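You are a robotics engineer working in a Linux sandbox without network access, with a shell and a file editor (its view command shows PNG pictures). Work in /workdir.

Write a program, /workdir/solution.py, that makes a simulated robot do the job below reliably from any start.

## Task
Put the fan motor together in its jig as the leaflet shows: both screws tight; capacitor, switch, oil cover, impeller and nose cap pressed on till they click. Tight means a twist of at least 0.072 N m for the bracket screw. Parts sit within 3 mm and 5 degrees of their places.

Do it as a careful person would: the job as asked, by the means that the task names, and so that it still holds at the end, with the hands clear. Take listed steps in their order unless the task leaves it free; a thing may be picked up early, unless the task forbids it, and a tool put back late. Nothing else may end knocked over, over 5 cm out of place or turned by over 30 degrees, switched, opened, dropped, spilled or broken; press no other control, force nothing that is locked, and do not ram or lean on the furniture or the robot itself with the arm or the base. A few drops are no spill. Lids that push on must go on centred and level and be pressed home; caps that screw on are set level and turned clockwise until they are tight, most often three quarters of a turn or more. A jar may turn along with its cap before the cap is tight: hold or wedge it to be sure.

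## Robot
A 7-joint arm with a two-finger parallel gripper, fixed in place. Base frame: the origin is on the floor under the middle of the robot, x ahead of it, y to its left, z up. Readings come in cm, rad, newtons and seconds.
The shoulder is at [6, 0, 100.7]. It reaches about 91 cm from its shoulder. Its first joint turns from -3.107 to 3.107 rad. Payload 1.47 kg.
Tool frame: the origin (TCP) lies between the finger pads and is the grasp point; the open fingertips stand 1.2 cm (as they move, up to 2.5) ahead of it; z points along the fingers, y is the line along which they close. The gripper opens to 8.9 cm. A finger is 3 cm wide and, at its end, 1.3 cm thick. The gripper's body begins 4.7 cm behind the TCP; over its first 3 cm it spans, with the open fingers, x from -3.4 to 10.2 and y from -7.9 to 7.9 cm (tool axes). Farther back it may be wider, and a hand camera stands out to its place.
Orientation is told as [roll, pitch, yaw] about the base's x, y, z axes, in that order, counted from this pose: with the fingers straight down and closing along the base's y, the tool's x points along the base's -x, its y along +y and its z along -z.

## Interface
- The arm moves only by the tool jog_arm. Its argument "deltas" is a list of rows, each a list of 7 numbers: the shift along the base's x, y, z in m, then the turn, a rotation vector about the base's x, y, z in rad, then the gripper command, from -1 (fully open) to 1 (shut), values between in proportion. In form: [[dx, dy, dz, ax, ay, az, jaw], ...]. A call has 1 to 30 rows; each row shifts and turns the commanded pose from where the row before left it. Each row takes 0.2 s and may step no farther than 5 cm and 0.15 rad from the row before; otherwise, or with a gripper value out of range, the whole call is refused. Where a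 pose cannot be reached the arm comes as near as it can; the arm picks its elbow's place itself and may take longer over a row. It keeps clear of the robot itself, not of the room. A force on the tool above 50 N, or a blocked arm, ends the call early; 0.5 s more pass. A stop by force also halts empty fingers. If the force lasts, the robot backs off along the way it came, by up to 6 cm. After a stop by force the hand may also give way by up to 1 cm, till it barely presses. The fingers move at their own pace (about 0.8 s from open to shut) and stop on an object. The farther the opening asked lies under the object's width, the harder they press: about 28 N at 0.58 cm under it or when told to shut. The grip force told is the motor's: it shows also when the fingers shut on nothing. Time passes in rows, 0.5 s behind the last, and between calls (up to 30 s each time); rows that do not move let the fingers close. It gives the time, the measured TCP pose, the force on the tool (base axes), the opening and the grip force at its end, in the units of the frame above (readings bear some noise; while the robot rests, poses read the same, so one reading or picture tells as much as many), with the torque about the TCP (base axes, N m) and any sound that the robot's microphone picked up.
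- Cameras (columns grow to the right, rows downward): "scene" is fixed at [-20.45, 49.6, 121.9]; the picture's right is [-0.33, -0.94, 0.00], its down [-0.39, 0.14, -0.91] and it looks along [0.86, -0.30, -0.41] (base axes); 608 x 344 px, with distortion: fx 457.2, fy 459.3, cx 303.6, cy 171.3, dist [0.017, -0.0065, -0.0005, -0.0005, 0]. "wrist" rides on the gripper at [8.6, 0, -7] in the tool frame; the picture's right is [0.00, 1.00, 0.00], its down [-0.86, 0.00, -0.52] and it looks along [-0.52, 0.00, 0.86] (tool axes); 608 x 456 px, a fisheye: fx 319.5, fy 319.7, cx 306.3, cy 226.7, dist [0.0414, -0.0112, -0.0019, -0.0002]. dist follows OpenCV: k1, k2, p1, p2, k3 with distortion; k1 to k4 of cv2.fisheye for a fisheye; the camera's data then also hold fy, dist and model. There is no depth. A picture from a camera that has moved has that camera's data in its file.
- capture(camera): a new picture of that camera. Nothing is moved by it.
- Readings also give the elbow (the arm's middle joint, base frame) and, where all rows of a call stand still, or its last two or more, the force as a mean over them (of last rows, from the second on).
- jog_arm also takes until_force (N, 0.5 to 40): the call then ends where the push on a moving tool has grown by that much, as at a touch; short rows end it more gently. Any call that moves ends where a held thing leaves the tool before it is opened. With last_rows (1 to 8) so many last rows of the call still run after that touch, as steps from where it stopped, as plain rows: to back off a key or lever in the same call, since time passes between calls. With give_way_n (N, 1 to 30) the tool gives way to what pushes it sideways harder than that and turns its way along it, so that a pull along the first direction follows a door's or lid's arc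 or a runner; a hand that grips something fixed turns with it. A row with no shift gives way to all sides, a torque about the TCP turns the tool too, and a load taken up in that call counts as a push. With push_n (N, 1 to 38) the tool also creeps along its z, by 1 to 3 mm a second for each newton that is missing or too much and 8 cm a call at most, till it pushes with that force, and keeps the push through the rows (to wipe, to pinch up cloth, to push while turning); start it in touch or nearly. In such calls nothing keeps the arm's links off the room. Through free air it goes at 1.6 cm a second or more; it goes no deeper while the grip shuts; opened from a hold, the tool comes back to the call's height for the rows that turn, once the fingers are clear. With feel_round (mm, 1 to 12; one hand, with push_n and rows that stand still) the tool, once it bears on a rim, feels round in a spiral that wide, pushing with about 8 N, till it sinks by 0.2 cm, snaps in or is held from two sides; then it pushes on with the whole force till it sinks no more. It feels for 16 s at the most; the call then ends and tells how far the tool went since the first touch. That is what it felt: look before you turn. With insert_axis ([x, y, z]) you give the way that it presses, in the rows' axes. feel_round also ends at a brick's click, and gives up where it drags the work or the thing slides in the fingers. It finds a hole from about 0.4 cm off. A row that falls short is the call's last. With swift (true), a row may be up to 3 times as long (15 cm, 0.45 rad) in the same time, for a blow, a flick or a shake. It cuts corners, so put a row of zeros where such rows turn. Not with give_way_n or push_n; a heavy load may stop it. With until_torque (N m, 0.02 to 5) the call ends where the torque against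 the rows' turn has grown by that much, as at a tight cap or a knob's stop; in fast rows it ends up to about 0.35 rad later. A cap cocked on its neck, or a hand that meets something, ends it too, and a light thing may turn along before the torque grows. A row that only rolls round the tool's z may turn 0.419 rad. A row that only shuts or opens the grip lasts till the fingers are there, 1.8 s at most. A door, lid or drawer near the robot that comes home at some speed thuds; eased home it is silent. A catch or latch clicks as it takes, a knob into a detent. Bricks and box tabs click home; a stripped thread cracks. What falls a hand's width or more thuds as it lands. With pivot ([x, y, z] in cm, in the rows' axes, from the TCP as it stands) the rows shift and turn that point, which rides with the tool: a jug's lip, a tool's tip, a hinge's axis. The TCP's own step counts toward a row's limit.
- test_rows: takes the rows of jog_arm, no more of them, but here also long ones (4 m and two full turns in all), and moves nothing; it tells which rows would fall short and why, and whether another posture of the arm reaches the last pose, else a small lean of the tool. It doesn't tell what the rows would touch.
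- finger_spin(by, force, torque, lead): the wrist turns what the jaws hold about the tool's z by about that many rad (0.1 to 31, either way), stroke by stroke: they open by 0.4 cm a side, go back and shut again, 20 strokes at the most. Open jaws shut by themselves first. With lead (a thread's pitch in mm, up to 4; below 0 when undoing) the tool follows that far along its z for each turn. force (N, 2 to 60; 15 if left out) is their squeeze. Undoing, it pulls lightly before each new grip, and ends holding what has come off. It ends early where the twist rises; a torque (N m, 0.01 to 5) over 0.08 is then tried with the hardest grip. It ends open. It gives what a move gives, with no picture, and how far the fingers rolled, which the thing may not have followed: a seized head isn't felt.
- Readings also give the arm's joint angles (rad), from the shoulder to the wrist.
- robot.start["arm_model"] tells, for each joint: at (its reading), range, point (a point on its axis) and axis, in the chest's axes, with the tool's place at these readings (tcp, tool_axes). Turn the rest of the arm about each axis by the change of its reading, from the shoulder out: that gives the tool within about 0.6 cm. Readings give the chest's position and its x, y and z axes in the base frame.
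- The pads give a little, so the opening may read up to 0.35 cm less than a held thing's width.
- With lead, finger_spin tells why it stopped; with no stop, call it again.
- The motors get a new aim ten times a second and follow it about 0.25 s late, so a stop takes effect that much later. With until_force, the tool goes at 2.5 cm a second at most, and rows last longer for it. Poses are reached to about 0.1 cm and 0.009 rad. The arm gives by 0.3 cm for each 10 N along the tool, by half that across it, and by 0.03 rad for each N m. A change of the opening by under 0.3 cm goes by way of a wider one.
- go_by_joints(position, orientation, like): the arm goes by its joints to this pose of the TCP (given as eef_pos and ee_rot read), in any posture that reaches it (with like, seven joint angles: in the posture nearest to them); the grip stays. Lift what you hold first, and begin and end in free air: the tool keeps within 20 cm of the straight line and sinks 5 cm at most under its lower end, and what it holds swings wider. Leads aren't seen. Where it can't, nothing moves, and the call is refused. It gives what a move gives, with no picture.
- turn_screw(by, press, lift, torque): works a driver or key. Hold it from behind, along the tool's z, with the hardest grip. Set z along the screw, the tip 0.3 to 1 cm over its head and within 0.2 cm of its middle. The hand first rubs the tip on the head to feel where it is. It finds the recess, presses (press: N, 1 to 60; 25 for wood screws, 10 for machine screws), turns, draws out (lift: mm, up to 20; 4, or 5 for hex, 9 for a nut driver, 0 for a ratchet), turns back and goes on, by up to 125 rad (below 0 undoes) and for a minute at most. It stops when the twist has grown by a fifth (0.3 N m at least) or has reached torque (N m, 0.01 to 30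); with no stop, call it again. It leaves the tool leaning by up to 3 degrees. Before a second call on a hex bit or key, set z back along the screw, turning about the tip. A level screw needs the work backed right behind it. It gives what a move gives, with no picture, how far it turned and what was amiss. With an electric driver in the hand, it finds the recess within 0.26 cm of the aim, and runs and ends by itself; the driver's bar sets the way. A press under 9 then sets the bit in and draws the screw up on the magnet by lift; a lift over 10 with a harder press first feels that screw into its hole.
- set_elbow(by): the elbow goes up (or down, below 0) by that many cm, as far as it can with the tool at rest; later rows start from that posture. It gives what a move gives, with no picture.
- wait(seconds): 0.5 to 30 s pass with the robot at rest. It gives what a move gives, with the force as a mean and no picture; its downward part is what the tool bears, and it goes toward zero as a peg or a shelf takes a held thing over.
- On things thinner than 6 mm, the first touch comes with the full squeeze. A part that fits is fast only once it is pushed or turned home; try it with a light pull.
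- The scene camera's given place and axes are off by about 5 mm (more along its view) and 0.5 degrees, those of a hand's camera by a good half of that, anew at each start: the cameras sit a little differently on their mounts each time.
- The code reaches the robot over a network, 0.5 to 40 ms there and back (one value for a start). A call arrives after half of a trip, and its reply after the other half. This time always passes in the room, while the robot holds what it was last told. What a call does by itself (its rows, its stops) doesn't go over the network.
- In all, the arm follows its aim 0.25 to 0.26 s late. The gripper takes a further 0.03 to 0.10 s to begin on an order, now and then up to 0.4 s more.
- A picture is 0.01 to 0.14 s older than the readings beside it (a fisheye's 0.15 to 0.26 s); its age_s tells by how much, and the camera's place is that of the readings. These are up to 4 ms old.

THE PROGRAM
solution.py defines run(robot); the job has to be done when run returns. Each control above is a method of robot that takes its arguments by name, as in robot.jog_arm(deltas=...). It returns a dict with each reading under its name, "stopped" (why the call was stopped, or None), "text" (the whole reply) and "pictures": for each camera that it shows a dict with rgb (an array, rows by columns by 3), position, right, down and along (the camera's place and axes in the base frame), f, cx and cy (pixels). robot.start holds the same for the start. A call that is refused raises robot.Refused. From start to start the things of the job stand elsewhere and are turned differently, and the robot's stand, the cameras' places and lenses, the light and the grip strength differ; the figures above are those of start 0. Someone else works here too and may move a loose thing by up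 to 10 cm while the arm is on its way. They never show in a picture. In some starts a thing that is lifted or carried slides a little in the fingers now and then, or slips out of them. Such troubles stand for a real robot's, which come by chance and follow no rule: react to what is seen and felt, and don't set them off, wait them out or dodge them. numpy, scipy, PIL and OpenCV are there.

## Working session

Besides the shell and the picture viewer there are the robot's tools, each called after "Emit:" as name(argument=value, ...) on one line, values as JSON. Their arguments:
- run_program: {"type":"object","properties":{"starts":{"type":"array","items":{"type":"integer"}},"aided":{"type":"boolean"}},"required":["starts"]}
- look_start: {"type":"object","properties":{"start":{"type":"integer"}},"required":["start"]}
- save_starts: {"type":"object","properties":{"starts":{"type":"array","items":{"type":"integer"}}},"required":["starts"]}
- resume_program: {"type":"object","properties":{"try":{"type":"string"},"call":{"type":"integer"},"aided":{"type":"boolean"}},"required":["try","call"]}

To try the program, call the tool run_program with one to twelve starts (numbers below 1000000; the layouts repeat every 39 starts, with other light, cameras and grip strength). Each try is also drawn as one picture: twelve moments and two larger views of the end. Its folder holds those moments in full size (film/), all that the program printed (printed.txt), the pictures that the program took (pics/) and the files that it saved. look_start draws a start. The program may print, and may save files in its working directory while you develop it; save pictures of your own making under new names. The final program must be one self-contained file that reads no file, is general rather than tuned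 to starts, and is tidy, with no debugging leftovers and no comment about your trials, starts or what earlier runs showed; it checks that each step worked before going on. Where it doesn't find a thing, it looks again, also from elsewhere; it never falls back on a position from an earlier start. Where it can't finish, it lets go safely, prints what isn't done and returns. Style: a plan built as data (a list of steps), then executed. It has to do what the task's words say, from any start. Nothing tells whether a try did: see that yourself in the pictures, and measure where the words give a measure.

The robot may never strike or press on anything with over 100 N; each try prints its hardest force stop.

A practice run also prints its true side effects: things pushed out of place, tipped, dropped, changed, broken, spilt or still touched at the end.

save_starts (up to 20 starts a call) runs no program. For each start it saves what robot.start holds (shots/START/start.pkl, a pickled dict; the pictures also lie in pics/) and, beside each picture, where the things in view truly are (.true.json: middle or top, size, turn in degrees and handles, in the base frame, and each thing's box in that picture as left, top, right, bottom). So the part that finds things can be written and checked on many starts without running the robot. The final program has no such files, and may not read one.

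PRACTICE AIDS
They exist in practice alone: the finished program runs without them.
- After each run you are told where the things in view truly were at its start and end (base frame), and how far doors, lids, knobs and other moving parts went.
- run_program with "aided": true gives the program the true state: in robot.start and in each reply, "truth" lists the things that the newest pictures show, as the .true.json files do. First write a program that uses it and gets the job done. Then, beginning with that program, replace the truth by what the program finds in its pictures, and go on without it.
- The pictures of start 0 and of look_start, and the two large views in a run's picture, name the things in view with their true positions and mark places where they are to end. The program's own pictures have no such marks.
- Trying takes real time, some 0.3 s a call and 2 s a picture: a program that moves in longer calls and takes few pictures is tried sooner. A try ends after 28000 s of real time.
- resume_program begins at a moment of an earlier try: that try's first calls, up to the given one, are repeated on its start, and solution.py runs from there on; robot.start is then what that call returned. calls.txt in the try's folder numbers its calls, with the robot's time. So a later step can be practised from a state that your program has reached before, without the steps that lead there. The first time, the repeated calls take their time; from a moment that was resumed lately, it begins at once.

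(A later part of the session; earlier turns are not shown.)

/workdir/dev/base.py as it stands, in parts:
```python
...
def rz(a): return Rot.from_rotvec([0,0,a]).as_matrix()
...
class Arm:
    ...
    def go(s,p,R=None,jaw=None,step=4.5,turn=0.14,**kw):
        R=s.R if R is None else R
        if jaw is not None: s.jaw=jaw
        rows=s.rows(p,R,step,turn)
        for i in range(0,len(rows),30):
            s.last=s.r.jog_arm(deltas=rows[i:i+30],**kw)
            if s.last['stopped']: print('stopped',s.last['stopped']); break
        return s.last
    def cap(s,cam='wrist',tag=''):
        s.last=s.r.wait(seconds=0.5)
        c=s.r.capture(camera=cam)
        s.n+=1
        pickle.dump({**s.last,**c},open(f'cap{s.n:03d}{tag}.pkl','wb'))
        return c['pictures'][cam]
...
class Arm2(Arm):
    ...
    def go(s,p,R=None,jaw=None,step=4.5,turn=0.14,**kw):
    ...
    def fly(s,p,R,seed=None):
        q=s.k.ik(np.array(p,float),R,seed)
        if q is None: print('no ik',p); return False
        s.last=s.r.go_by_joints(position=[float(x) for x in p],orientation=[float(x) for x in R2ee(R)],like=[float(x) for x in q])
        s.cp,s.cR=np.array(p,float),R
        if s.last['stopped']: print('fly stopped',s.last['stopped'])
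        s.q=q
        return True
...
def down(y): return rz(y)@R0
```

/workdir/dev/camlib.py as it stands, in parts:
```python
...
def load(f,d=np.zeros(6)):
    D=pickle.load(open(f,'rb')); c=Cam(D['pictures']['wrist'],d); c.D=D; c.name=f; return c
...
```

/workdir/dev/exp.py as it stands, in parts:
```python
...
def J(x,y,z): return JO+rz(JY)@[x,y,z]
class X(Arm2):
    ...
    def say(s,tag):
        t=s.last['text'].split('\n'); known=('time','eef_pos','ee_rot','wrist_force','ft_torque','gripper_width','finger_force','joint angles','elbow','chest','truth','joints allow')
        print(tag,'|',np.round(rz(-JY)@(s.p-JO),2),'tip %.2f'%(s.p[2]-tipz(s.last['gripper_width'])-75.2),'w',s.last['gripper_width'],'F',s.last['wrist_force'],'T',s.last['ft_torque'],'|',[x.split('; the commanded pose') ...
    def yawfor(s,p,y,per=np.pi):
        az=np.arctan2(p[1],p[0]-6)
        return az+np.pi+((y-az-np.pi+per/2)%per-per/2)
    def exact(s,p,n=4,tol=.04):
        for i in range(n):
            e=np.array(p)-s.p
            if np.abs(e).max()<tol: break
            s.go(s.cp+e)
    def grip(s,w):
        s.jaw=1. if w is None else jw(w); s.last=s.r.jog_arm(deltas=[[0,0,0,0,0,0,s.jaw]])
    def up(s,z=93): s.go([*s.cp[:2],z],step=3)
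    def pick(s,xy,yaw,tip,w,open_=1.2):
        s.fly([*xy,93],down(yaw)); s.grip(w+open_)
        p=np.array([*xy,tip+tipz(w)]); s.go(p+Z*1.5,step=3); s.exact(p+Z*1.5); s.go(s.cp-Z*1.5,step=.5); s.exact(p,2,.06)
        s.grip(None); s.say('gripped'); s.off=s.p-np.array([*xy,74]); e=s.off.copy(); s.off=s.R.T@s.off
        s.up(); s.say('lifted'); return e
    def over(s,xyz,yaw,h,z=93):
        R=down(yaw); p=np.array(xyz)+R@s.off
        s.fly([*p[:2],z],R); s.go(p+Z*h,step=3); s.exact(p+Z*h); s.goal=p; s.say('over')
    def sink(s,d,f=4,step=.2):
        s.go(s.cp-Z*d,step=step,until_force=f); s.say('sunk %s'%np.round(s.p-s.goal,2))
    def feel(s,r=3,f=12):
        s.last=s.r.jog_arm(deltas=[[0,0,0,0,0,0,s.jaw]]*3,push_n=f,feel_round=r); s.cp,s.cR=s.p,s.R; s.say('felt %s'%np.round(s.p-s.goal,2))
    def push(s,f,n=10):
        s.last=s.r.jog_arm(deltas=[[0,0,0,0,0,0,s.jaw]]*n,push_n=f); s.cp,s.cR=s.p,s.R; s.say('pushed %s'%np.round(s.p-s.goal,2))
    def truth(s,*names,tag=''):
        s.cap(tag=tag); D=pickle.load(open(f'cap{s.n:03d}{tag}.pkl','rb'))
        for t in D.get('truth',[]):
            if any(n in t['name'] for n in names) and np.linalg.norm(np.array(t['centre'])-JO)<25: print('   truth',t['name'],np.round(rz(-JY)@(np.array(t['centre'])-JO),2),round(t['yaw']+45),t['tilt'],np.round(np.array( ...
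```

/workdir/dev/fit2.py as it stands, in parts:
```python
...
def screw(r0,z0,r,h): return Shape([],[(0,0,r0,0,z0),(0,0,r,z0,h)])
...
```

```bash
cd /workdir; cat > tmp/run.py <<'E'
import re
def run(robot):
    A=X(robot); A.grip(1.7); A.cp,A.cR=A.p,A.R; A.truth('bracket screw'); y=A.yawfor(JO,JY)
    D=pickle.load(open(f'cap{A.n:03d}.pkl','rb')); c=[t['centre'] for t in D['truth'] if 'bracket screw' in t['name'] and t['centre'][2]>80][0]
    def trial(tag,h,rate,n,ths,sg=1):
        out=[]; p=np.array([c[0],c[1],75.2+6.40+h+2.48]); Ra=down(y+sg*rate*n/2); A.go(p+Z*.3,Ra); A.exact(p+Z*.3,3); A.go(A.cp-Z*.3)
        for th in ths:
            A.grip(1.5); A.go(p,Ra); A.exact(p,6,.04); A.grip(None)
            A.last=robot.jog_arm(deltas=[[0,0,0,0,0,-sg*rate,1]]*n,until_torque=th); A.cR=down(y-sg*rate*n/2)
            m=re.search(r'row (\d+): the torque',A.last['text']); out.append(f"{th}:{int(m[1]) if m else 'slip' if A.last['stopped'] else '-'}")
            if A.last['stopped']: A.cp,A.cR=A.p,A.R
        print(tag,*out); A.grip(1.7); A.go(p+Z*1.5,down(y+.7)); A.truth('bracket screw')
    ths=(.06,.07,.08,.08,.09,.1,.12)
    trial('slow',.06,.05,24,ths); trial('mid',.06,.15,9,ths); trial('fast',.06,.4,4,ths); trial('mid high',.11,.15,9,ths)
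    trial('undo',.06,.05,12,(.03,),-1); trial('undo',.06,.05,12,(.05,),-1); trial('undo',.06,.05,12,(.06,),-1); trial('undo',.06,.05,12,(.07,),-1); trial('undo',.06,.05,12,(.1,),-1)
    for th in (.02,.03,.04,.05,.06,.07,.08): trial('redo',.06,.04,30,(th,))
    A.up()
E
cat dev/base.py dev/exp.py tmp/run.py > solution.py
```

```text
(no output)
```

Emit:
resume_program(try="020_start3", call=589, aided=true)

```text
start 3: the program ran to its end; ended at 1061 s after 382 calls; force stops 0; side effects: none; picture: runs/024_start3/film.png
truly, at the start (base frame, cm): motor foot bracket middle [17.2, 47.7, 76.8], turned 44.0 degrees; plain bush middle [29.6, 41.0, 74.8], turned -93.0 degrees; wound stator middle [32.5, 52.1, 75.8], turned -18.0 degrees; rotor middle [47.1, 28.0, 79.3], turned 175.0 degrees; shaft spacer middle [46.1, 13.2, 74.5], turned 61.0 degrees; motor top bracket middle [38.8, 58.9, 74.6], turned 121.0 degrees; flanged bush middle [55.9, 13.9, 74.8], turned 103.0 degrees; run capacitor middle [51.7, 33.0, 74.7], turned 50.0 degrees; bracket screw middle [45.1, 51.7, 75.0], turned 1.0 degrees; speed switch middle [48.4, 18.5, 74.7], turned 45.0 degrees; oil cover middle [66.8, 21.5, 74.6], turned -51.0 degrees; fan impeller middle [48.7, 44.0, 75.1], turned -45.0 degrees; nose cap middle [41.8, 15.9, 75.0], turned 18.0 degrees; green cross screwdriver middle [64.5, 31.6, 75.5], turned -45.0 degrees; leaflet middle [63.8, 53.8, 87.3], turned -46.0 degrees
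truly, at the end (base frame, cm): motor foot bracket middle [38.2, 31.1, 78.0], turned -45.0 degrees; wound stator middle [38.1, 31.0, 78.3], turned -45.0 degrees; rotor middle [38.1, 31.0, 81.0], turned 173.0 degrees; shaft spacer middle [38.1, 31.0, 80.1], turned 64.0 degrees; motor top bracket middle [38.0, 31.0, 80.9], turned -45.0 degrees; flanged bush middle [55.9, 13.9, 74.8], turned 103.0 degrees; run capacitor middle [51.7, 33.0, 74.7], turned 50.0 degrees; bracket screw middle [35.3, 33.9, 81.0], turned 144.0 degrees; speed switch middle [48.4, 18.5, 74.7], turned 45.0 degrees; oil cover middle [66.8, 21.5, 74.6], turned -51.0 degrees; fan impeller middle [48.7, 44.0, 75.1], turned -45.0 degrees; nose cap middle [41.8, 15.9, 75.0], turned 18.0 degrees; green cross screwdriver middle [64.5, 31.6, 75.5], turned -45.0 degrees; leaflet middle [63.8, 53.8, 87.3], turned -46.0 degrees; protection card middle [22.2, 62.7, 76.3], turned -45.0 degrees; blade fuse middle [26.0, 66.6, 76.1], turned -45.0 degrees
   truth bracket screw [-3.89  0.02  5.8 ] 192 0 [4.8 6.8]
slow 0.06:2 0.07:2 0.08:2 0.08:2 0.09:3 0.1:20 0.12:-
   truth bracket screw [-3.89  0.02  5.8 ] 190 0 [4.8 6.8]
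mid 0.06:2 0.07:2 0.08:3 0.08:3 0.09:3 0.1:9 0.12:-
   truth bracket screw [-3.89 -0.12  5.8 ] 189 0 [4.8 6.8]
fast 0.06:2 0.07:3 0.08:- 0.08:3 0.09:3 0.1:4 0.12:-
   truth bracket screw [-3.96 -0.05  5.8 ] 188 0 [4.8 6.8]
mid high 0.06:3 0.07:3 0.08:9 0.08:- 0.09:9 0.1:- 0.12:-
   truth bracket screw [-3.96 -0.05  5.8 ] 186 0 [4.8 6.8]
undo 0.03:2
   truth bracket screw [-3.96 -0.05  5.8 ] 186 0 [4.8 6.8]
undo 0.05:2
   truth bracket screw [-3.96  0.09  5.8 ] 186 0 [4.8 6.8]
undo 0.06:2
   truth bracket screw [-3.96  0.09  5.8 ] 186 0 [4.8 6.8]
undo 0.07:2
   truth bracket screw [-3.96  0.09  5.8 ] 187 0 [4.8 6.8]
undo 0.1:-
   truth bracket screw [-4.03  0.02  5.8 ] 189 0 [4.8 6.8]
redo 0.02:2
   truth bracket screw [-4.03  0.02  5.8 ] 189 0 [4.8 6.8]
redo 0.03:2
   truth bracket screw [-3.96 -0.05  5.8 ] 189 0 [4.8 6.8]
redo 0.04:2
   truth bracket screw [-3.96 -0.05  5.8 ] 189 0 [4.8 6.8]
redo 0.05:2
   truth bracket screw [-3.96 -0.05  5.8 ] 189 0 [4.8 6.8]
redo 0.06:2
   truth bracket screw [-4.03  0.02  5.8 ] 188 0 [4.8 6.8]
redo 0.07:2
   truth bracket screw [-3.96 -0.05  5.8 ] 189 0 [4.8 6.8]
redo 0.08:3
   truth bracket screw [-3.96 -0.05  5.8 ] 189 0 [4.8 6.8]
```

```bash
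cd /workdir
cat > solution.py <<'E'
def run(robot):
    r=robot.jog_arm(deltas=[[0,0,0,0,0,0,1]]); f=[robot.wait(seconds=.5)['finger_force'] for i in range(4)]
    print('GRIP',sum(f)/4)
E
```

```text
(no output)
```

Emit:
run_program(starts=[3,0,1,2,4,5], aided=true)

```text
start 3: the program ran to its end; ended at 6 s after 5 calls; force stops 0; side effects: none; picture: runs/025_start3/film.png
truly, at the start (base frame, cm): motor foot bracket middle [17.2, 47.7, 76.8], turned 44.0 degrees; plain bush middle [29.6, 41.0, 74.8], turned -93.0 degrees; wound stator middle [32.5, 52.1, 75.8], turned -18.0 degrees; rotor middle [47.1, 28.0, 79.3], turned 175.0 degrees; shaft spacer middle [46.1, 13.2, 74.5], turned 61.0 degrees; motor top bracket middle [38.8, 58.9, 74.6], turned 121.0 degrees; flanged bush middle [55.9, 13.9, 74.8], turned 103.0 degrees; run capacitor middle [51.7, 33.0, 74.7], turned 50.0 degrees; bracket screw middle [45.1, 51.7, 75.0], turned 1.0 degrees; speed switch middle [48.4, 18.5, 74.7], turned 45.0 degrees; oil cover middle [66.8, 21.5, 74.6], turned -51.0 degrees; fan impeller middle [48.7, 44.0, 75.1], turned -45.0 degrees; nose cap middle [41.8, 15.9, 75.0], turned 18.0 degrees; green cross screwdriver middle [64.5, 31.6, 75.5], turned -45.0 degrees; leaflet middle [63.8, 53.8, 87.3], turned -46.0 degrees
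truly, at the end (base frame, cm): motor foot bracket middle [17.2, 47.7, 76.8], turned 44.0 degrees; plain bush middle [29.6, 41.0, 74.8], turned -93.0 degrees; wound stator middle [32.5, 52.1, 75.8], turned -18.0 degrees; rotor middle [47.1, 28.0, 79.3], turned 175.0 degrees; shaft spacer middle [46.1, 13.2, 74.5], turned 61.0 degrees; motor top bracket middle [38.8, 58.9, 74.6], turned 121.0 degrees; flanged bush middle [55.9, 13.9, 74.8], turned 103.0 degrees; run capacitor middle [51.7, 33.0, 74.7], turned 50.0 degrees; bracket screw middle [45.1, 51.7, 75.0], turned 1.0 degrees; speed switch middle [48.4, 18.5, 74.7], turned 45.0 degrees; oil cover middle [66.8, 21.5, 74.6], turned -51.0 degrees; fan impeller middle [48.7, 44.0, 75.1], turned -45.0 degrees; nose cap middle [41.8, 15.9, 75.0], turned 18.0 degrees; green cross screwdriver middle [64.5, 31.6, 75.5], turned -45.0 degrees; leaflet middle [63.8, 53.8, 87.3], turned -46.0 degrees
GRIP 21.275

start 0: the program ran to its end; ended at 6 s after 5 calls; force stops 0; side effects: none; picture: runs/025_start0/film.png
truly, at the start (base frame, cm): motor foot bracket middle [36.8, 39.0, 76.8], turned 69.0 degrees; plain bush middle [71.5, 30.7, 74.8], turned 148.0 degrees; wound stator middle [54.4, 48.2, 75.8], turned -59.0 degrees; rotor middle [67.9, 14.3, 79.3], turned 82.0 degrees; shaft spacer middle [55.0, 16.5, 74.5], turned -55.0 degrees; motor top bracket middle [43.6, 52.4, 74.6], turned -123.0 degrees; flanged bush middle [67.1, 7.8, 74.8], turned 20.0 degrees; run capacitor middle [59.5, 14.5, 74.7], turned -156.0 degrees; bracket screw middle [60.5, 33.8, 75.0], turned -50.0 degrees; bracket screw middle [48.9, 35.5, 75.0], turned 104.0 degrees; speed switch middle [76.2, 12.5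, 74.7], turned 69.0 degrees; oil cover middle [74.7, 8.9, 74.6], turned -50.0 degrees; fan impeller middle [66.3, 40.5, 75.1], turned -45.0 degrees; nose cap middle [84.6, 17.7, 75.0], turned 117.0 degrees
truly, at the end (base frame, cm): motor foot bracket middle [36.8, 39.0, 76.8], turned 69.0 degrees; plain bush middle [71.5, 30.7, 74.8], turned 148.0 degrees; wound stator middle [54.4, 48.2, 75.8], turned -59.0 degrees; rotor middle [67.9, 14.3, 79.3], turned 82.0 degrees; shaft spacer middle [55.0, 16.5, 74.5], turned -55.0 degrees; motor top bracket middle [43.6, 52.4, 74.6], turned -123.0 degrees; flanged bush middle [67.1, 7.8, 74.8], turned 20.0 degrees; run capacitor middle [59.5, 14.5, 74.7], turned -156.0 degrees; bracket screw middle [60.5, 33.8, 75.0], turned -50.0 degrees; bracket screw middle [48.9, 35.5, 75.0], turned 104.0 degrees; speed switch middle [76.2, 12.5, 74.7], turned 69.0 degrees; oil cover middle [74.7, 8.9, 74.6], turned -50.0 degrees; fan impeller middle [66.3, 40.5, 75.1], turned -45.0 degrees; nose cap middle [84.6, 17.7, 75.0], turned 117.0 degrees
GRIP 23.05

start 1: the program ran to its end; ended at 6 s after 5 calls; force stops 0; side effects: none; picture: runs/025_start1/film.png
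truly, at the start (base frame, cm): motor foot bracket middle [23.6, 42.5, 76.8], turned 158.0 degrees; plain bush middle [36.9, 19.1, 74.8], turned 97.0 degrees; wound stator middle [37.9, 45.9, 75.8], turned -51.0 degrees; rotor middle [73.0, 23.7, 75.3], turned 135.0 degrees; shaft spacer middle [41.3, 15.7, 74.5], turned -144.0 degrees; motor top bracket middle [37.9, 59.5, 74.6], turned 101.0 degrees; flanged bush middle [35.1, 35.1, 74.8], turned 153.0 degrees; run capacitor middle [52.7, 13.7, 74.7], turned 46.0 degrees; bracket screw middle [43.4, 35.9, 75.0], turned -21.0 degrees; speed switch middle [55.1, 29.4, 74.7], turned 151.0 degrees; oil cover middle [55.1, 5.1, 74.6], turned -128.0 degrees; fan impeller middle [52.2, 40.4, 75.1], turned -45.0 degrees; nose cap middle [65.7, 14.1, 75.0], turned -120.0 degrees
truly, at the end (base frame, cm): motor foot bracket middle [23.6, 42.5, 76.8], turned 158.0 degrees; plain bush middle [36.9, 19.1, 74.8], turned 97.0 degrees; wound stator middle [37.9, 45.9, 75.8], turned -51.0 degrees; rotor middle [73.0, 23.7, 75.3], turned 135.0 degrees; shaft spacer middle [41.3, 15.7, 74.5], turned -144.0 degrees; motor top bracket middle [37.9, 59.5, 74.6], turned 101.0 degrees; flanged bush middle [35.1, 35.1, 74.8], turned 153.0 degrees; run capacitor middle [52.7, 13.7, 74.7], turned 46.0 degrees; bracket screw middle [43.4, 35.9, 75.0], turned -21.0 degrees; speed switch middle [55.1, 29.4, 74.7], turned 151.0 degrees; oil cover middle [55.1, 5.1, 74.6], turned -128.0 degrees; fan impeller middle [52.2, 40.4, 75.1], turned -45.0 degrees; nose cap middle [65.7, 14.1, 75.0], turned -120.0 degrees
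GRIP 22.625

start 2: the program ran to its end; ended at 6 s after 5 calls; force stops 0; side effects: none; picture: runs/025_start2/film.png
truly, at the start (base frame, cm): motor foot bracket middle [30.4, 48.8, 76.8], turned -139.0 degrees; plain bush middle [51.1, 30.5, 74.8], turned -81.0 degrees; wound stator middle [23.6, 60.3, 75.8], turned 1.0 degrees; rotor middle [55.3, 44.7, 79.3], turned 96.0 degrees; shaft spacer middle [52.8, 21.6, 74.5], turned -15.0 degrees; motor top bracket middle [41.0, 67.1, 74.6], turned 1.0 degrees; flanged bush middle [60.4, 24.9, 74.8], turned -79.0 degrees; run capacitor middle [43.0, 28.9, 74.7], turned 178.0 degrees; bracket screw middle [44.8, 45.9, 76.2], turned 22.0 degrees; speed switch middle [39.7, 53.0, 74.7], turned -180.0 degrees; oil cover middle [54.1, 26.9, 74.6], turned 125.0 degrees; fan impeller middle [49.4, 56.5, 75.1], turned -32.0 degrees; nose cap middle [66.7, 29.2, 75.0], turned 142.0 degrees
truly, at the end (base frame, cm): motor foot bracket middle [30.4, 48.8, 76.8], turned -139.0 degrees; plain bush middle [51.1, 30.5, 74.8], turned -81.0 degrees; wound stator middle [23.6, 60.3, 75.8], turned 1.0 degrees; rotor middle [55.3, 44.7, 79.3], turned 96.0 degrees; shaft spacer middle [52.8, 21.6, 74.5], turned -15.0 degrees; motor top bracket middle [41.0, 67.1, 74.6], turned 1.0 degrees; flanged bush middle [60.4, 24.9, 74.8], turned -79.0 degrees; run capacitor middle [43.0, 28.9, 74.7], turned 178.0 degrees; bracket screw middle [44.8, 45.9, 76.2], turned 22.0 degrees; bracket screw middle [57.2, 25.2, 74.3], turned 77.0 degrees; speed switch middle [39.7, 53.0, 74.7], turned -180.0 degrees; oil cover middle [54.1, 26.9, 74.6], turned 125.0 degrees; fan impeller middle [49.4, 56.5, 75.1], turned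 -32.0 degrees; nose cap middle [66.7, 29.2, 75.0], turned 142.0 degrees
GRIP 22.2

start 4: the program ran to its end; ended at 6 s after 5 calls; force stops 0; side effects: none; picture: runs/025_start4/film.png
truly, at the start (base frame, cm): motor foot bracket middle [26.3, 35.8, 76.8], turned -97.0 degrees; plain bush middle [59.8, 8.8, 74.8], turned -91.0 degrees; wound stator middle [35.6, 45.5, 75.8], turned -59.0 degrees; rotor middle [70.0, 27.3, 75.8], turned -57.0 degrees; shaft spacer middle [55.2, 10.0, 74.5], turned 72.0 degrees; motor top bracket middle [43.7, 51.5, 74.6], turned 168.0 degrees; flanged bush middle [71.3, 16.9, 74.8], turned -150.0 degrees; run capacitor middle [63.6, 13.7, 74.7], turned 37.0 degrees; bracket screw middle [41.1, 24.0, 76.2], turned 79.0 degrees; bracket screw middle [49.3, 30.9, 75.0], turned 48.0 degrees; speed switch middle [53.4, 15.3, 74.7], turned -43.0 degrees; oil cover middle [47.5, 19.8, 74.6], turned -67.0 degrees; fan impeller middle [52.2, 41.1, 75.1], turned -49.0 degrees; nose cap middle [48.4, 11.5, 75.0], turned 1.0 degrees; yellow link bar middle [15.2, 55.5, 74.8], turned -45.0 degrees; blue link bar middle [8.8, 52.0, 74.8], turned -45.0 degrees
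truly, at the end (base frame, cm): motor foot bracket middle [26.3, 35.8, 76.8], turned -97.0 degrees; plain bush middle [59.8, 8.8, 74.8], turned -91.0 degrees; wound stator middle [35.6, 45.5, 75.8], turned -59.0 degrees; rotor middle [70.0, 27.3, 75.8], turned -57.0 degrees; shaft spacer middle [55.2, 10.0, 74.5], turned 72.0 degrees; motor top bracket middle [43.7, 51.5, 74.6], turned 168.0 degrees; flanged bush middle [71.3, 16.9, 74.8], turned -150.0 degrees; run capacitor middle [63.6, 13.7, 74.7], turned 37.0 degrees; bracket screw middle [41.1, 24.0, 76.2], turned 79.0 degrees; bracket screw middle [49.3, 30.9, 75.0], turned 48.0 degrees; speed switch middle [53.4, 15.3, 74.7], turned -43.0 degrees; oil cover middle [47.5, 19.8, 74.6], turned -67.0 degrees; fan impeller middle [52.2, 41.1, 75.1], turned -49.0 degrees; nose cap middle [48.4, 11.5, 75.0], turned 1.0 degrees; yellow link bar middle [15.2, 55.5, 74.8], turned -45.0 degrees; blue link bar middle [8.8, 52.0, 74.8], turned -45.0 degrees
GRIP 23.025

start 5: the program ran to its end; ended at 6 s after 5 calls; force stops 0; side effects: none; picture: runs/025_start5/film.png
truly, at the start (base frame, cm): motor foot bracket middle [36.2, 35.8, 76.8], turned -49.0 degrees; plain bush middle [53.7, 12.3, 74.8], turned -79.0 degrees; wound stator middle [29.3, 48.1, 75.8], turned 45.0 degrees; rotor middle [39.7, 24.1, 79.3], turned 42.0 degrees; motor top bracket middle [43.6, 48.9, 74.6], turned 109.0 degrees; flanged bush middle [68.3, 10.3, 74.8], turned 12.0 degrees; run capacitor middle [72.9, 25.4, 74.7], turned 155.0 degrees; bracket screw middle [57.3, 3.8, 75.0], turned 131.0 degrees; speed switch middle [63.1, 7.4, 74.7], turned -130.0 degrees; oil cover middle [49.7, 15.2, 74.6],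 turned -140.0 degrees; fan impeller middle [56.6, 42.0, 75.1], turned -39.0 degrees; nose cap middle [57.0, 18.5, 75.0], turned -22.0 degrees
truly, at the end (base frame, cm): motor foot bracket middle [36.2, 35.8, 76.8], turned -49.0 degrees; plain bush middle [53.7, 12.3, 74.8], turned -79.0 degrees; wound stator middle [29.3, 48.1, 75.8], turned 45.0 degrees; rotor middle [39.7, 24.1, 79.3], turned 42.0 degrees; shaft spacer middle [57.3, 9.9, 74.5], turned 105.0 degrees; motor top bracket middle [43.6, 48.9, 74.6], turned 109.0 degrees; flanged bush middle [68.3, 10.3, 74.8], turned 12.0 degrees; run capacitor middle [72.9, 25.4, 74.7], turned 155.0 degrees; bracket screw middle [60.9, 13.6, 75.0], turned 118.0 degrees; bracket screw middle [57.3, 3.8, 75.0], turned 131.0 degrees; speed switch middle [63.1, 7.4, 74.7], turned -130.0 degrees; oil cover middle [49.7, 15.2, 74.6], turned -140.0 degrees; fan impeller middle [56.6, 42.0, 75.1], turned -39.0 degrees; nose cap middle [57.0, 18.5, 75.0], turned -22.0 degrees
GRIP 18.825
```

```bash
cd /workdir
cat > tmp/run.py <<'E'
def run(robot):
    A=X(robot); A.grip(3); A.cp,A.cR=A.p,A.R; y=A.yawfor(JO,JY); A.up(95)
    def top():
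        A.fly(J(0,0,21),down(y)); A.cap(); D=pickle.load(open(f'cap{A.n:03d}.pkl','rb')); c={t['name']:np.array(t['centre']) for t in D['truth']}
        t=2*c['rotor']-c['motor foot bracket']; print('top',rz(-JY)@(t-JO)); return t[:2]
    def press(name):
        for f in (5,10,15,20,25):
            A.push(f,8); 
            if 'click' in A.last['text']: break
        A.truth(name)
    t=top(); A.pick([55.831,13.91],A.yawfor([55.8,13.9],JY),75.0,2.5)
    A.over([*t,75.2+5.5],y,6,97); A.sink(4.5); A.go(A.cp+[*(JO[:2]-t),0]); A.sink(2); A.feel(); A.truth('flanged'); A.grip(3.5); A.up(97); A.truth('flanged','rotor',tag='fl')
    t=top(); A.pick([66.747,21.584],A.yawfor([66.7,21.6],JY+np.pi/2),74.3,3.2,.6)
    A.over([*t,75.2+7.2],y,4.5,97); A.sink(5.5); A.truth('oil'); press('oil'); A.grip(4.2); A.up(97); A.truth('oil',tag='oil')
    t=top(); yy=A.yawfor([48.8,44.07],JY); A.pick([48.8,44.065],yy,75.6,3.0)
    A.over([*t,75.2+8.4],yy,3.2,97); A.truth('imp',tag='imp'); A.sink(4); A.truth('imp'); press('imp'); A.grip(4); A.up(99); A.truth('imp',tag='imp')
    t=top(); A.pick([41.767,15.958],A.yawfor([41.8,16],JY),74.3,2.2)
    A.over([*t,75.2+10.5],y,1.5,99); A.sink(2); A.truth('nose'); press('nose'); A.grip(3.2); A.up(99); A.truth('nose',tag='nose')
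E
cat dev/base.py dev/exp.py tmp/run.py > solution.py
```

```text
(no output)
```

Emit:
resume_program(try="020_start3", call=589, aided=true)

```text
start 3: the program ran to its end; ended at 841 s after 134 calls; force stops 2, the hardest at 57 N; side effects: none; picture: runs/026_start3/film.png
truly, at the start (base frame, cm): motor foot bracket middle [17.2, 47.7, 76.8], turned 44.0 degrees; plain bush middle [29.6, 41.0, 74.8], turned -93.0 degrees; wound stator middle [32.5, 52.1, 75.8], turned -18.0 degrees; rotor middle [47.1, 28.0, 79.3], turned 175.0 degrees; shaft spacer middle [46.1, 13.2, 74.5], turned 61.0 degrees; motor top bracket middle [38.8, 58.9, 74.6], turned 121.0 degrees; flanged bush middle [55.9, 13.9, 74.8], turned 103.0 degrees; run capacitor middle [51.7, 33.0, 74.7], turned 50.0 degrees; bracket screw middle [45.1, 51.7, 75.0], turned 1.0 degrees; speed switch middle [48.4, 18.5, 74.7], turned 45.0 degrees; oil cover middle [66.8, 21.5, 74.6], turned -51.0 degrees; fan impeller middle [48.7, 44.0, 75.1], turned -45.0 degrees; nose cap middle [41.8, 15.9, 75.0], turned 18.0 degrees; green cross screwdriver middle [64.5, 31.6, 75.5], turned -45.0 degrees; leaflet middle [63.8, 53.8, 87.3], turned -46.0 degrees
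truly, at the end (base frame, cm): motor foot bracket middle [38.3, 31.1, 78.0], turned -45.0 degrees; wound stator middle [38.3, 31.0, 78.3], turned -45.0 degrees; rotor middle [38.2, 31.1, 81.0], turned 173.0 degrees; motor top bracket middle [38.3, 31.1, 80.9], turned -44.0 degrees; flanged bush middle [38.2, 31.1, 81.6], turned 109.0 degrees; run capacitor middle [51.7, 33.0, 74.7], turned 50.0 degrees; bracket screw middle [35.5, 33.9, 81.0], turned 148.0 degrees; bracket screw middle [62.1, 14.0, 75.0], turned 152.0 degrees; speed switch middle [48.4, 18.5, 74.7], turned 45.0 degrees; oil cover middle [67.0, 24.6, 74.6], turned -51.0 degrees; fan impeller middle [30.4, 26.7, 75.7], turned -38.0 degrees; nose cap middle [38.2, 31.1, 86.3], turned 21.0 degrees; green cross screwdriver middle [64.5, 31.6, 75.5], turned -45.0 degrees; leaflet middle [63.8, 53.8, 87.3], turned -46.0 degrees; protection card middle [22.2, 62.7, 76.3], turned -45.0 degrees; blade fuse middle [26.0, 66.6, 76.1], turned -45.0 degrees
.2] T [0.04, 0.07, 0.04] | ['mean force: [-1.13, -0.17, 8.98]', 'stops so far: 2, the hardest at 57 N']
pushed [0.09 0.34 2.49] | [ 0.   -0.02 14.95] tip 12.50 w 3.17 F [-4.8, 1.0, 14.8] T [0.05, 0.15, 0.01] | ['mean force: [-3.97, 0.49, 13.57]', 'stops so far: 2, the hardest at 57 N']
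pushed [-0.05  0.56  2.09] | [-0.25  0.04 14.55] tip 12.10 w 3.17 F [-4.9, 3.2, 14.8] T [0.1, 0.13, 0.02] | ['mean force: [-5.28, 1.64, 17.27]', 'stops so far: 2, the hardest at 57 N']
pushed [-0.15  0.89  1.54] | [-0.56  0.2  14.  ] tip 11.55 w 3.17 F [-10.0, 5.2, 23.4] T [0.02, 0.18, -0.05] | ['mean force: [-9.2, 5.11, 21.54]', 'stops so far: 2, the hardest at 57 N']
   truth fan impeller [-0.5   0.16 11.9 ] -6 44 [ 7.  16.8]
   truth fan impeller [-2.35 -8.61  0.5 ] 7 14 [-2.2  3.1]
top [-0.00429743 -0.05232143  8.8       ]
gripped | [13.27 -8.23  1.61] tip -0.88 w 2.1 F [-0.6, -0.8, 0.0] T [0.01, -0.03, 0.01] | ['mean force: [0.0, -0.22, 0.07]', 'stops so far: 2, the hardest at 57 N']
lifted | [13.15 -8.15 17.85] tip 15.36 w 2.1 F [-1.0, 0.1, 0.2] T [0.02, 0.01, 0.0] | ['stops so far: 2, the hardest at 57 N']
over | [-0.   -0.07 14.81] tip 12.32 w 2.1 F [0.5, 0.4, -0.6] T [0.03, 0.01, 0.02] | ['stops so far: 2, the hardest at 57 N']
sunk [ 0.18  0.04 -0.37] | [ 0.07  0.07 12.94] tip 10.45 w 2.1 F [-1.1, -0.9, 2.8] T [-0.04, 0.03, 0.0] | ['stops so far: 2, the hardest at 57 N']
   truth nose cap [ 0.14  0.09 11.2 ] 63 0 [10.1 12.2]
pushed [ 0.18  0.11 -0.37] | [ 0.02  0.12 12.94] tip 10.45 w 2.1 F [-2.1, -1.0, 4.6] T [-0.01, 0.02, 0.0] | ['mean force: [-0.37, -0.22, 4.8]', 'stops so far: 2, the hardest at 57 N']
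pushed [ 0.23  0.12 -0.46] | [ 0.05  0.16 12.85] tip 10.36 w 2.1 F [-1.8, -0.4, 8.4] T [-0.07, 0.12, -0.01] | ['mean force: [-1.69, -1.13, 8.87]', 'heard: snap', 'stops so far: 2, the hardest at 57 N']
pushed [ 0.25  0.17 -0.49] | [ 0.03  0.21 12.82] tip 10.33 w 2.1 F [-3.5, -3.6, 16.3] T [-0.17, 0.14, -0.01] | ['mean force: [-2.82, -3.42, 14.37]', 'stops so far: 2, the hardest at 57 N']
pushed [ 0.29  0.17 -0.52] | [ 0.06  0.24 12.79] tip 10.30 w 2.1 F [-3.7, -3.0, 18.6] T [-0.14, 0.11, 0.0] | ['mean force: [-3.88, -3.51, 19.15]', 'stops so far: 2, the hardest at 57 N']
pushed [ 0.33  0.2  -0.76] | [ 0.07  0.29 12.55] tip 10.06 w 2.1 F [-5.9, -5.9, 24.2] T [-0.25, 0.3, -0.04] | ['mean force: [-5.57, -5.01, 24.07]', 'stops so far: 2, the hardest at 57 N']
   truth nose cap [ 0.21  0.3  11.  ] 66 1 [10.  12.1]
   truth nose cap [ 0.07  0.02 11.1 ] 66 0 [10.  12.1]
```

```bash
cd /workdir; cut -c1-250 runs/026_start3/printed.txt | grep -v "^lifted" | head -26
```

```text
top [ 0.13697575 -0.19389081  8.8       ]
gripped | [24.67  0.25  2.22] tip -0.27 w 2.48 F [-9.0, 8.3, 6.0] T [-1.25, -1.09, -0.1] | ['mean force: [-8.02, 8.77, 5.87]']
over | [ 0.23 -0.27 15.01] tip 12.52 w 2.48 F [-0.2, 0.6, 0.1] T [-0.01, 0.0, -0.03] | []
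sunk [-0.08  0.    1.45] | [ 0.22 -0.31 10.37] tip 7.88 w 2.48 F [0.3, 0.8, -0.2] T [0.02, 0.0, 0.01] | []
sunk [0.04 0.3  0.79] | [ 0.09 -0.01  9.71] tip 7.22 w 2.48 F [-0.2, -0.9, -0.6] T [-0.05, -0.02, -0.02] | ['stopped in row 5: TOUCH']
felt [-0.07  0.18  0.09] | [ 0.1  -0.17  9.01] tip 6.52 w 2.48 F [0.0, -0.6, 1.1] T [-0.02, -0.04, -0.01] | ['mean force: [-0.78, -1.65, 6.2]', 'the tool went since the first touch: [-0.1, -0.12, -0.7]', 'stopped in row 3: it sank and bears again, or
   truth flanged bush [ 0.07 -0.12  6.4 ] 147 0 [5.6 7.3]
   truth rotor [ 0.07 -0.12  5.8 ] 218 0 [ 0.5 11.1]
   truth flanged bush [ 0.07 -0.12  6.4 ] 147 0 [5.6 7.3]
top [-0.00459363 -0.33516399  8.8       ]
gripped | [26.51 13.55  2.51] tip 0.04 w 0.71 F [7.9, -3.7, -6.4] T [-0.24, -0.51, 0.11] | ['mean force: [-19.8, -3.77, 30.82]', 'stops so far: 2, the hardest at 57 N', 'stopped in row 1: the force on the tool passed its limit at 52 N (the readings a
over | [ 0.02  0.31 15.39] tip 12.97 w 0.0 F [-0.4, -0.1, -0.2] T [0.0, 0.01, -0.01] | ['stops so far: 2, the hardest at 57 N']
sunk [0.08 0.05 2.61] | [ 0.04  0.46 13.49] tip 11.07 w 0.0 F [0.1, 0.5, -0.4] T [-0.01, -0.02, 0.02] | ['stops so far: 2, the hardest at 57 N', 'stopped in row 13: TOUCH']
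pushed [0.08 0.09 2.61] | [ 0.01  0.49 13.49] tip 11.07 w 0.0 F [-0.7, 0.2, 4.9] T [-0.01, 0.01, 0.0] | ['mean force: [-0.22, -0.55, 4.35]', 'stops so far: 2, the hardest at 57 N']
pushed [0.16 0.13 2.62] | [ 0.04  0.57 13.5 ] tip 11.08 w 0.0 F [-1.8, 0.1, 9.8] T [-0.09, 0.06, 0.01] | ['mean force: [-0.79, -0.8, 9.33]', 'stops so far: 2, the hardest at 57 N']
pushed [0.18 0.15 2.62] | [ 0.04  0.6  13.5 ] tip 11.08 w 0.0 F [-2.1, -2.8, 15.3] T [-0.1, 0.1, 0.02] | ['mean force: [-2.39, -2.05, 14.64]', 'stops so far: 2, the hardest at 57 N']
pushed [0.23 0.22 2.61] | [ 0.02  0.68 13.49] tip 11.07 w 0.0 F [-4.3, -2.9, 20.1] T [-0.21, 0.13, 0.02] | ['mean force: [-3.85, -3.41, 19.84]', 'stops so far: 2, the hardest at 57 N']
pushed [0.27 0.26 2.61] | [ 0.02  0.74 13.49] tip 11.07 w 0.0 F [-3.6, -4.6, 24.6] T [-0.24, 0.2, 0.01] | ['mean force: [-3.78, -4.24, 24.29]', 'stops so far: 2, the hardest at 57 N']
top [ 0.20761234 -0.26467549  8.8       ]
gripped | [-1.61 16.63  2.86] tip 0.41 w 3.17 F [-0.1, -0.6, 1.3] T [-0.03, 0.01, 0.0] | ['mean force: [-0.17, -0.07, 0.29]', 'stops so far: 2, the hardest at 57 N']
over | [ 0.18 -0.26 15.63] tip 13.18 w 3.17 F [0.7, -0.5, -1.1] T [-0.02, -0.01, -0.01] | ['stops so far: 2, the hardest at 57 N']
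   truth fan impeller [ 0.21 -0.26 12.7 ] 0 0 [11.5 13.8]
sunk [0.04 0.05 2.69] | [ 0.17 -0.26 15.15] tip 12.70 w 3.17 F [-0.2, 0.5, 0.5] T [-0.01, 0.03, -0.03] | ['stops so far: 2, the hardest at 57 N', 'stopped in row 5: TOUCH']
   truth fan impeller [ 0.21 -0.26 12.2 ] 0 0 [11.  13.3]
pushed [0.09 0.09 2.67] | [ 0.18 -0.19 15.13] tip 12.68 w 3.17 F [0.2, -0.3, 4.1] T [0.01, 0.0, -0.03] | ['mean force: [-0.27, -0.12, 4.36]', 'stops so far: 2, the hardest at 57 N']
pushed [0.13 0.16 2.61] | [ 0.16 -0.12 15.07] tip 12.62 w 3.17 F [-1.2, -0.4, 10.2] T [0.04, 0.07, 0.04] | ['mean force: [-1.13, -0.17, 8.98]', 'stops so far: 2, the hardest at 57 N']
```

```bash
cd /workdir; sed -i "s/'joints allow')/'joints allow','stops so far')/" dev/exp.py; cat > tmp/run.py <<'E'
def run(robot):
    A=X(robot); A.grip(3); A.cp,A.cR=A.p,A.R; y=A.yawfor(JO,JY); A.up(95)
    def top():
        A.fly(J(0,0,21),down(y)); A.cap(); D=pickle.load(open(f'cap{A.n:03d}.pkl','rb')); c={t['name']:np.array(t['centre']) for t in D['truth']}
        t=c['rotor']; print('top',rz(-JY)@(t-JO)); return t[:2]
    def press(name):
        for f in (4,7,10,14,18):
            A.push(f,6); 
            if 'heard' in A.last['text']: break
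        A.truth(name)
    t=top()+(rz(JY)@[.1,-.15,0])[:2]; A.pick([55.831,13.91],A.yawfor([55.8,13.9],JY+.5),75.0,2.5,.6)
    A.over([*t,75.2+5.5],y,6,97); A.sink(4.5); A.go(A.cp+[*(JO[:2]-t),0]); A.sink(2); A.feel(); A.grip(3.5); A.up(97); A.truth('flanged','rotor',tag='fl')
    t=top(); A.pick([66.747,21.584],JY,74.3,3.2,.6)
    A.over([*t,75.2+7.2],y,4.5,97); A.sink(5.5); A.truth('oil'); A.feel(3,8); A.truth('oil'); press('oil'); A.grip(4.2); A.up(97); A.truth('oil',tag='oil')
    t=top(); yy=A.yawfor([48.8,44.07],JY); A.pick([48.8,44.065],yy,75.6,3.0)
    A.over([*t,75.2+8.4],yy,3.2,97); A.truth('imp',tag='imp'); A.sink(4); A.truth('imp'); A.feel(3,8); A.truth('imp'); press('imp'); A.grip(4); A.up(99); A.truth('imp',tag='imp')
    t=top(); A.pick([41.767,15.958],A.yawfor([41.8,16],JY),74.3,2.2)
    A.over([*t,75.2+10.5],y,1.5,99); A.sink(2); A.truth('nose'); press('nose'); A.grip(3.2); A.up(99); A.truth('nose',tag='nose')
E
cat dev/base.py dev/exp.py tmp/run.py > solution.py
```

```text
(no output)
```

Emit:
resume_program(try="020_start3", call=589, aided=true)

```text
start 3: the program ran to its end; ended at 873 s after 134 calls; force stops 0; side effects: none; picture: runs/027_start3/film.png
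truly, at the start (base frame, cm): motor foot bracket middle [17.2, 47.7, 76.8], turned 44.0 degrees; plain bush middle [29.6, 41.0, 74.8], turned -93.0 degrees; wound stator middle [32.5, 52.1, 75.8], turned -18.0 degrees; rotor middle [47.1, 28.0, 79.3], turned 175.0 degrees; shaft spacer middle [46.1, 13.2, 74.5], turned 61.0 degrees; motor top bracket middle [38.8, 58.9, 74.6], turned 121.0 degrees; flanged bush middle [55.9, 13.9, 74.8], turned 103.0 degrees; run capacitor middle [51.7, 33.0, 74.7], turned 50.0 degrees; bracket screw middle [45.1, 51.7, 75.0], turned 1.0 degrees; speed switch middle [48.4, 18.5, 74.7], turned 45.0 degrees; oil cover middle [66.8, 21.5, 74.6], turned -51.0 degrees; fan impeller middle [48.7, 44.0, 75.1], turned -45.0 degrees; nose cap middle [41.8, 15.9, 75.0], turned 18.0 degrees; green cross screwdriver middle [64.5, 31.6, 75.5], turned -45.0 degrees; leaflet middle [63.8, 53.8, 87.3], turned -46.0 degrees
truly, at the end (base frame, cm): motor foot bracket middle [38.3, 31.3, 78.0], turned -45.0 degrees; wound stator middle [38.2, 31.2, 78.3], turned -45.0 degrees; rotor middle [38.2, 31.2, 81.0], turned 175.0 degrees; motor top bracket middle [38.2, 31.2, 80.9], turned -45.0 degrees; flanged bush middle [38.2, 31.2, 81.6], turned 139.0 degrees; run capacitor middle [51.7, 33.0, 74.7], turned 50.0 degrees; bracket screw middle [35.4, 34.0, 81.0], turned 148.0 degrees; bracket screw middle [62.1, 14.0, 75.0], turned 152.0 degrees; speed switch middle [48.4, 18.5, 74.7], turned 45.0 degrees; oil cover middle [66.1, 23.3, 74.6], turned -52.0 degrees; fan impeller middle [33.7, 53.7, 75.1], turned 103.0 degrees; nose cap middle [38.2, 31.2, 86.3], turned 19.0 degrees; green cross screwdriver middle [64.5, 31.6, 75.5], turned -45.0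 degrees; leaflet middle [63.8, 53.8, 87.3], turned -46.0 degrees; protection card middle [22.2, 62.7, 76.3], turned -45.0 degrees; blade fuse middle [26.0, 66.6, 76.1], turned -45.0 degrees
15.72] tip 13.27 w 3.23 F [-0.2, -0.8, 0.0] T [0.0, 0.01, 0.0] | []
   truth fan impeller [-0.15  0.09 12.8 ] 0 0 [11.6 13.9]
sunk [0.01 0.02 2.67] | [-0.03  0.11 15.16] tip 12.71 w 3.23 F [-0.6, 0.5, -0.8] T [-0.01, 0.04, -0.02] | ['stopped in row 6: TOUCH']
   truth fan impeller [-0.07  0.16 12.2 ] 0 0 [11.  13.3]
felt [-0.16  0.22  2.43] | [-0.29  0.13 14.92] tip 12.47 w 3.23 F [-0.8, 0.0, 9.1] T [-0.02, 0.0, -0.01] | ['mean force: [-1.28, 0.48, 7.54]', 'the tool went since the first touch: [-0.17, 0.15, -0.22]']
   truth fan impeller [-0.22  0.16 12.1 ] 0 13 [ 9.7 14.6]
pushed [-0.24  0.14  2.42] | [-0.29  0.02 14.91] tip 12.46 w 3.23 F [-0.4, 1.1, 4.0] T [0.05, -0.02, -0.05] | ['mean force: [-0.23, 0.97, 4.48]']
pushed [-0.26  0.19  2.4 ] | [-0.34  0.04 14.89] tip 12.44 w 3.23 F [-0.4, 1.2, 7.0] T [0.03, 0.0, -0.02] | ['mean force: [-0.24, 0.9, 6.22]']
pushed [-0.2   0.28  2.42] | [-0.36  0.15 14.91] tip 12.46 w 3.23 F [-1.7, 1.0, 10.5] T [0.01, 0.0, 0.01] | ['mean force: [-0.94, 0.57, 9.26]']
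pushed [-0.22  0.36  2.33] | [-0.43  0.19 14.82] tip 12.37 w 3.23 F [-2.6, 2.0, 13.1] T [0.0, 0.09, -0.03] | ['mean force: [-2.1, 1.0, 12.85]']
pushed [-0.17  0.43  2.29] | [-0.44  0.27 14.78] tip 12.33 w 3.23 F [-3.7, 1.3, 16.4] T [-0.02, 0.1, 0.0] | ['mean force: [-3.51, 1.54, 16.8]']
   truth fan impeller [-0.36  0.3  12.1 ] 0 16 [ 9.4 14.7]
   truth fan impeller [-19.08  12.84  -0.1 ] 148 180 [-1.2  1. ]
top [-0.00414934  0.08909985  5.8       ]
gripped | [13.33 -8.22  1.58] tip -0.91 w 2.06 F [0.4, -0.3, -0.6] T [-0.02, -0.03, 0.0] | ['mean force: [0.04, -0.16, 0.11]']
lifted | [13.32 -8.25 17.76] tip 15.27 w 2.06 F [-0.9, 0.0, -0.3] T [-0.03, 0.01, 0.01] | []
over | [-0.03 -0.04 14.83] tip 12.34 w 2.06 F [0.9, 0.6, 0.1] T [0.01, 0.01, -0.02] | []
sunk [-0.02 -0.07 -0.36] | [ 0.07 -0.01 12.92] tip 10.43 w 2.06 F [0.2, 0.7, 0.0] T [0.02, 0.01, -0.01] | []
   truth nose cap [ 0.07  0.02 11.2 ] 63 0 [10.1 12.3]
pushed [ 0.   0.  -0.4] | [ 0.03  0.05 12.88] tip 10.39 w 2.06 F [-0.9, -0.5, 3.0] T [0.01, 0.03, 0.04] | ['mean force: [-0.2, 0.18, 3.55]']
pushed [ 0.    0.07 -0.39] | [-0.02  0.1  12.89] tip 10.40 w 2.06 F [0.0, 0.1, 7.0] T [-0.01, 0.03, 0.02] | ['mean force: [-0.41, -0.23, 6.35]']
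pushed [ 0.04  0.12 -0.51] | [-0.03  0.17 12.77] tip 10.28 w 2.06 F [-0.7, -0.4, 9.6] T [-0.08, 0.07, -0.02] | ['mean force: [-1.11, -0.57, 8.87]', 'heard: snap']
   truth nose cap [-0.    0.23 11.1 ] 64 0 [10.  12.1]
   truth nose cap [-0.    0.09 11.1 ] 64 0 [10.  12.1]
```

```bash
cd /workdir; cut -c1-290 runs/027_start3/printed.txt | grep -v "^lifted" | sed -n '9,24p'
```

```text
top [0.06648725 0.01831516 5.8       ]
gripped | [27.15 13.62  2.38] tip -0.04 w 0.01 F [-0.3, 3.3, 26.1] T [0.35, 0.16, -0.02] | ['mean force: [0.32, 4.64, 23.96]']
over | [-0.06 -0.35 15.2 ] tip 12.78 w 0.01 F [0.3, 0.6, 0.1] T [-0.01, -0.05, 0.03] | []
sunk [ 0.   -0.02  2.74] | [-0.07 -0.29 13.51] tip 11.09 w 0.01 F [-0.4, 0.3, 1.0] T [0.03, 0.01, 0.02] | ['stopped in row 12: TOUCH']
felt [-0.16 -0.25  2.7 ] | [-0.02 -0.56 13.47] tip 11.05 w 0.01 F [1.2, -0.8, 7.3] T [0.04, -0.07, 0.0] | ['mean force: [0.78, -0.03, 7.88]', 'the tool went since the first touch: [-0.24, -0.3, 0.0]']
pushed [-0.32 -0.37  2.74] | [-0.05 -0.76 13.51] tip 11.09 w 0.01 F [1.3, 0.7, 3.5] T [0.06, -0.05, -0.02] | ['mean force: [2.08, 1.06, 4.77]']
pushed [-0.26 -0.27  2.71] | [-0.08 -0.65 13.48] tip 11.06 w 0.01 F [0.3, -0.3, 7.5] T [0.03, -0.06, -0.06] | ['mean force: [0.83, 0.42, 6.44]']
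pushed [-0.21 -0.19  2.72] | [-0.1  -0.55 13.49] tip 11.07 w 0.01 F [0.2, -1.2, 11.1] T [0.06, -0.06, 0.02] | ['mean force: [0.87, 0.22, 9.81]']
pushed [-0.12 -0.2   2.68] | [-0.03 -0.5  13.45] tip 11.03 w 0.01 F [1.1, 0.0, 13.1] T [0.08, -0.09, 0.03] | ['mean force: [0.89, 0.23, 13.36]']
pushed [-0.01 -0.12  2.67] | [-0.   -0.36 13.44] tip 11.02 w 0.01 F [0.6, -1.0, 17.7] T [0.09, -0.1, -0.02] | ['mean force: [0.69, -0.33, 17.17]']
top [-0.00414934  0.08909985  5.8       ]
gripped | [-1.62 16.69  2.89] tip 0.44 w 3.23 F [-1.0, 0.8, -0.1] T [0.02, 0.02, -0.02] | ['mean force: [-0.11, -0.03, -0.03]']
over | [-0.05  0.09 15.72] tip 13.27 w 3.23 F [-0.2, -0.8, 0.0] T [0.0, 0.01, 0.0] | []
   truth fan impeller [-0.15  0.09 12.8 ] 0 0 [11.6 13.9]
sunk [0.01 0.02 2.67] | [-0.03  0.11 15.16] tip 12.71 w 3.23 F [-0.6, 0.5, -0.8] T [-0.01, 0.04, -0.02] | ['stopped in row 6: TOUCH']
   truth fan impeller [-0.07  0.16 12.2 ] 0 0 [11.  13.3]
```

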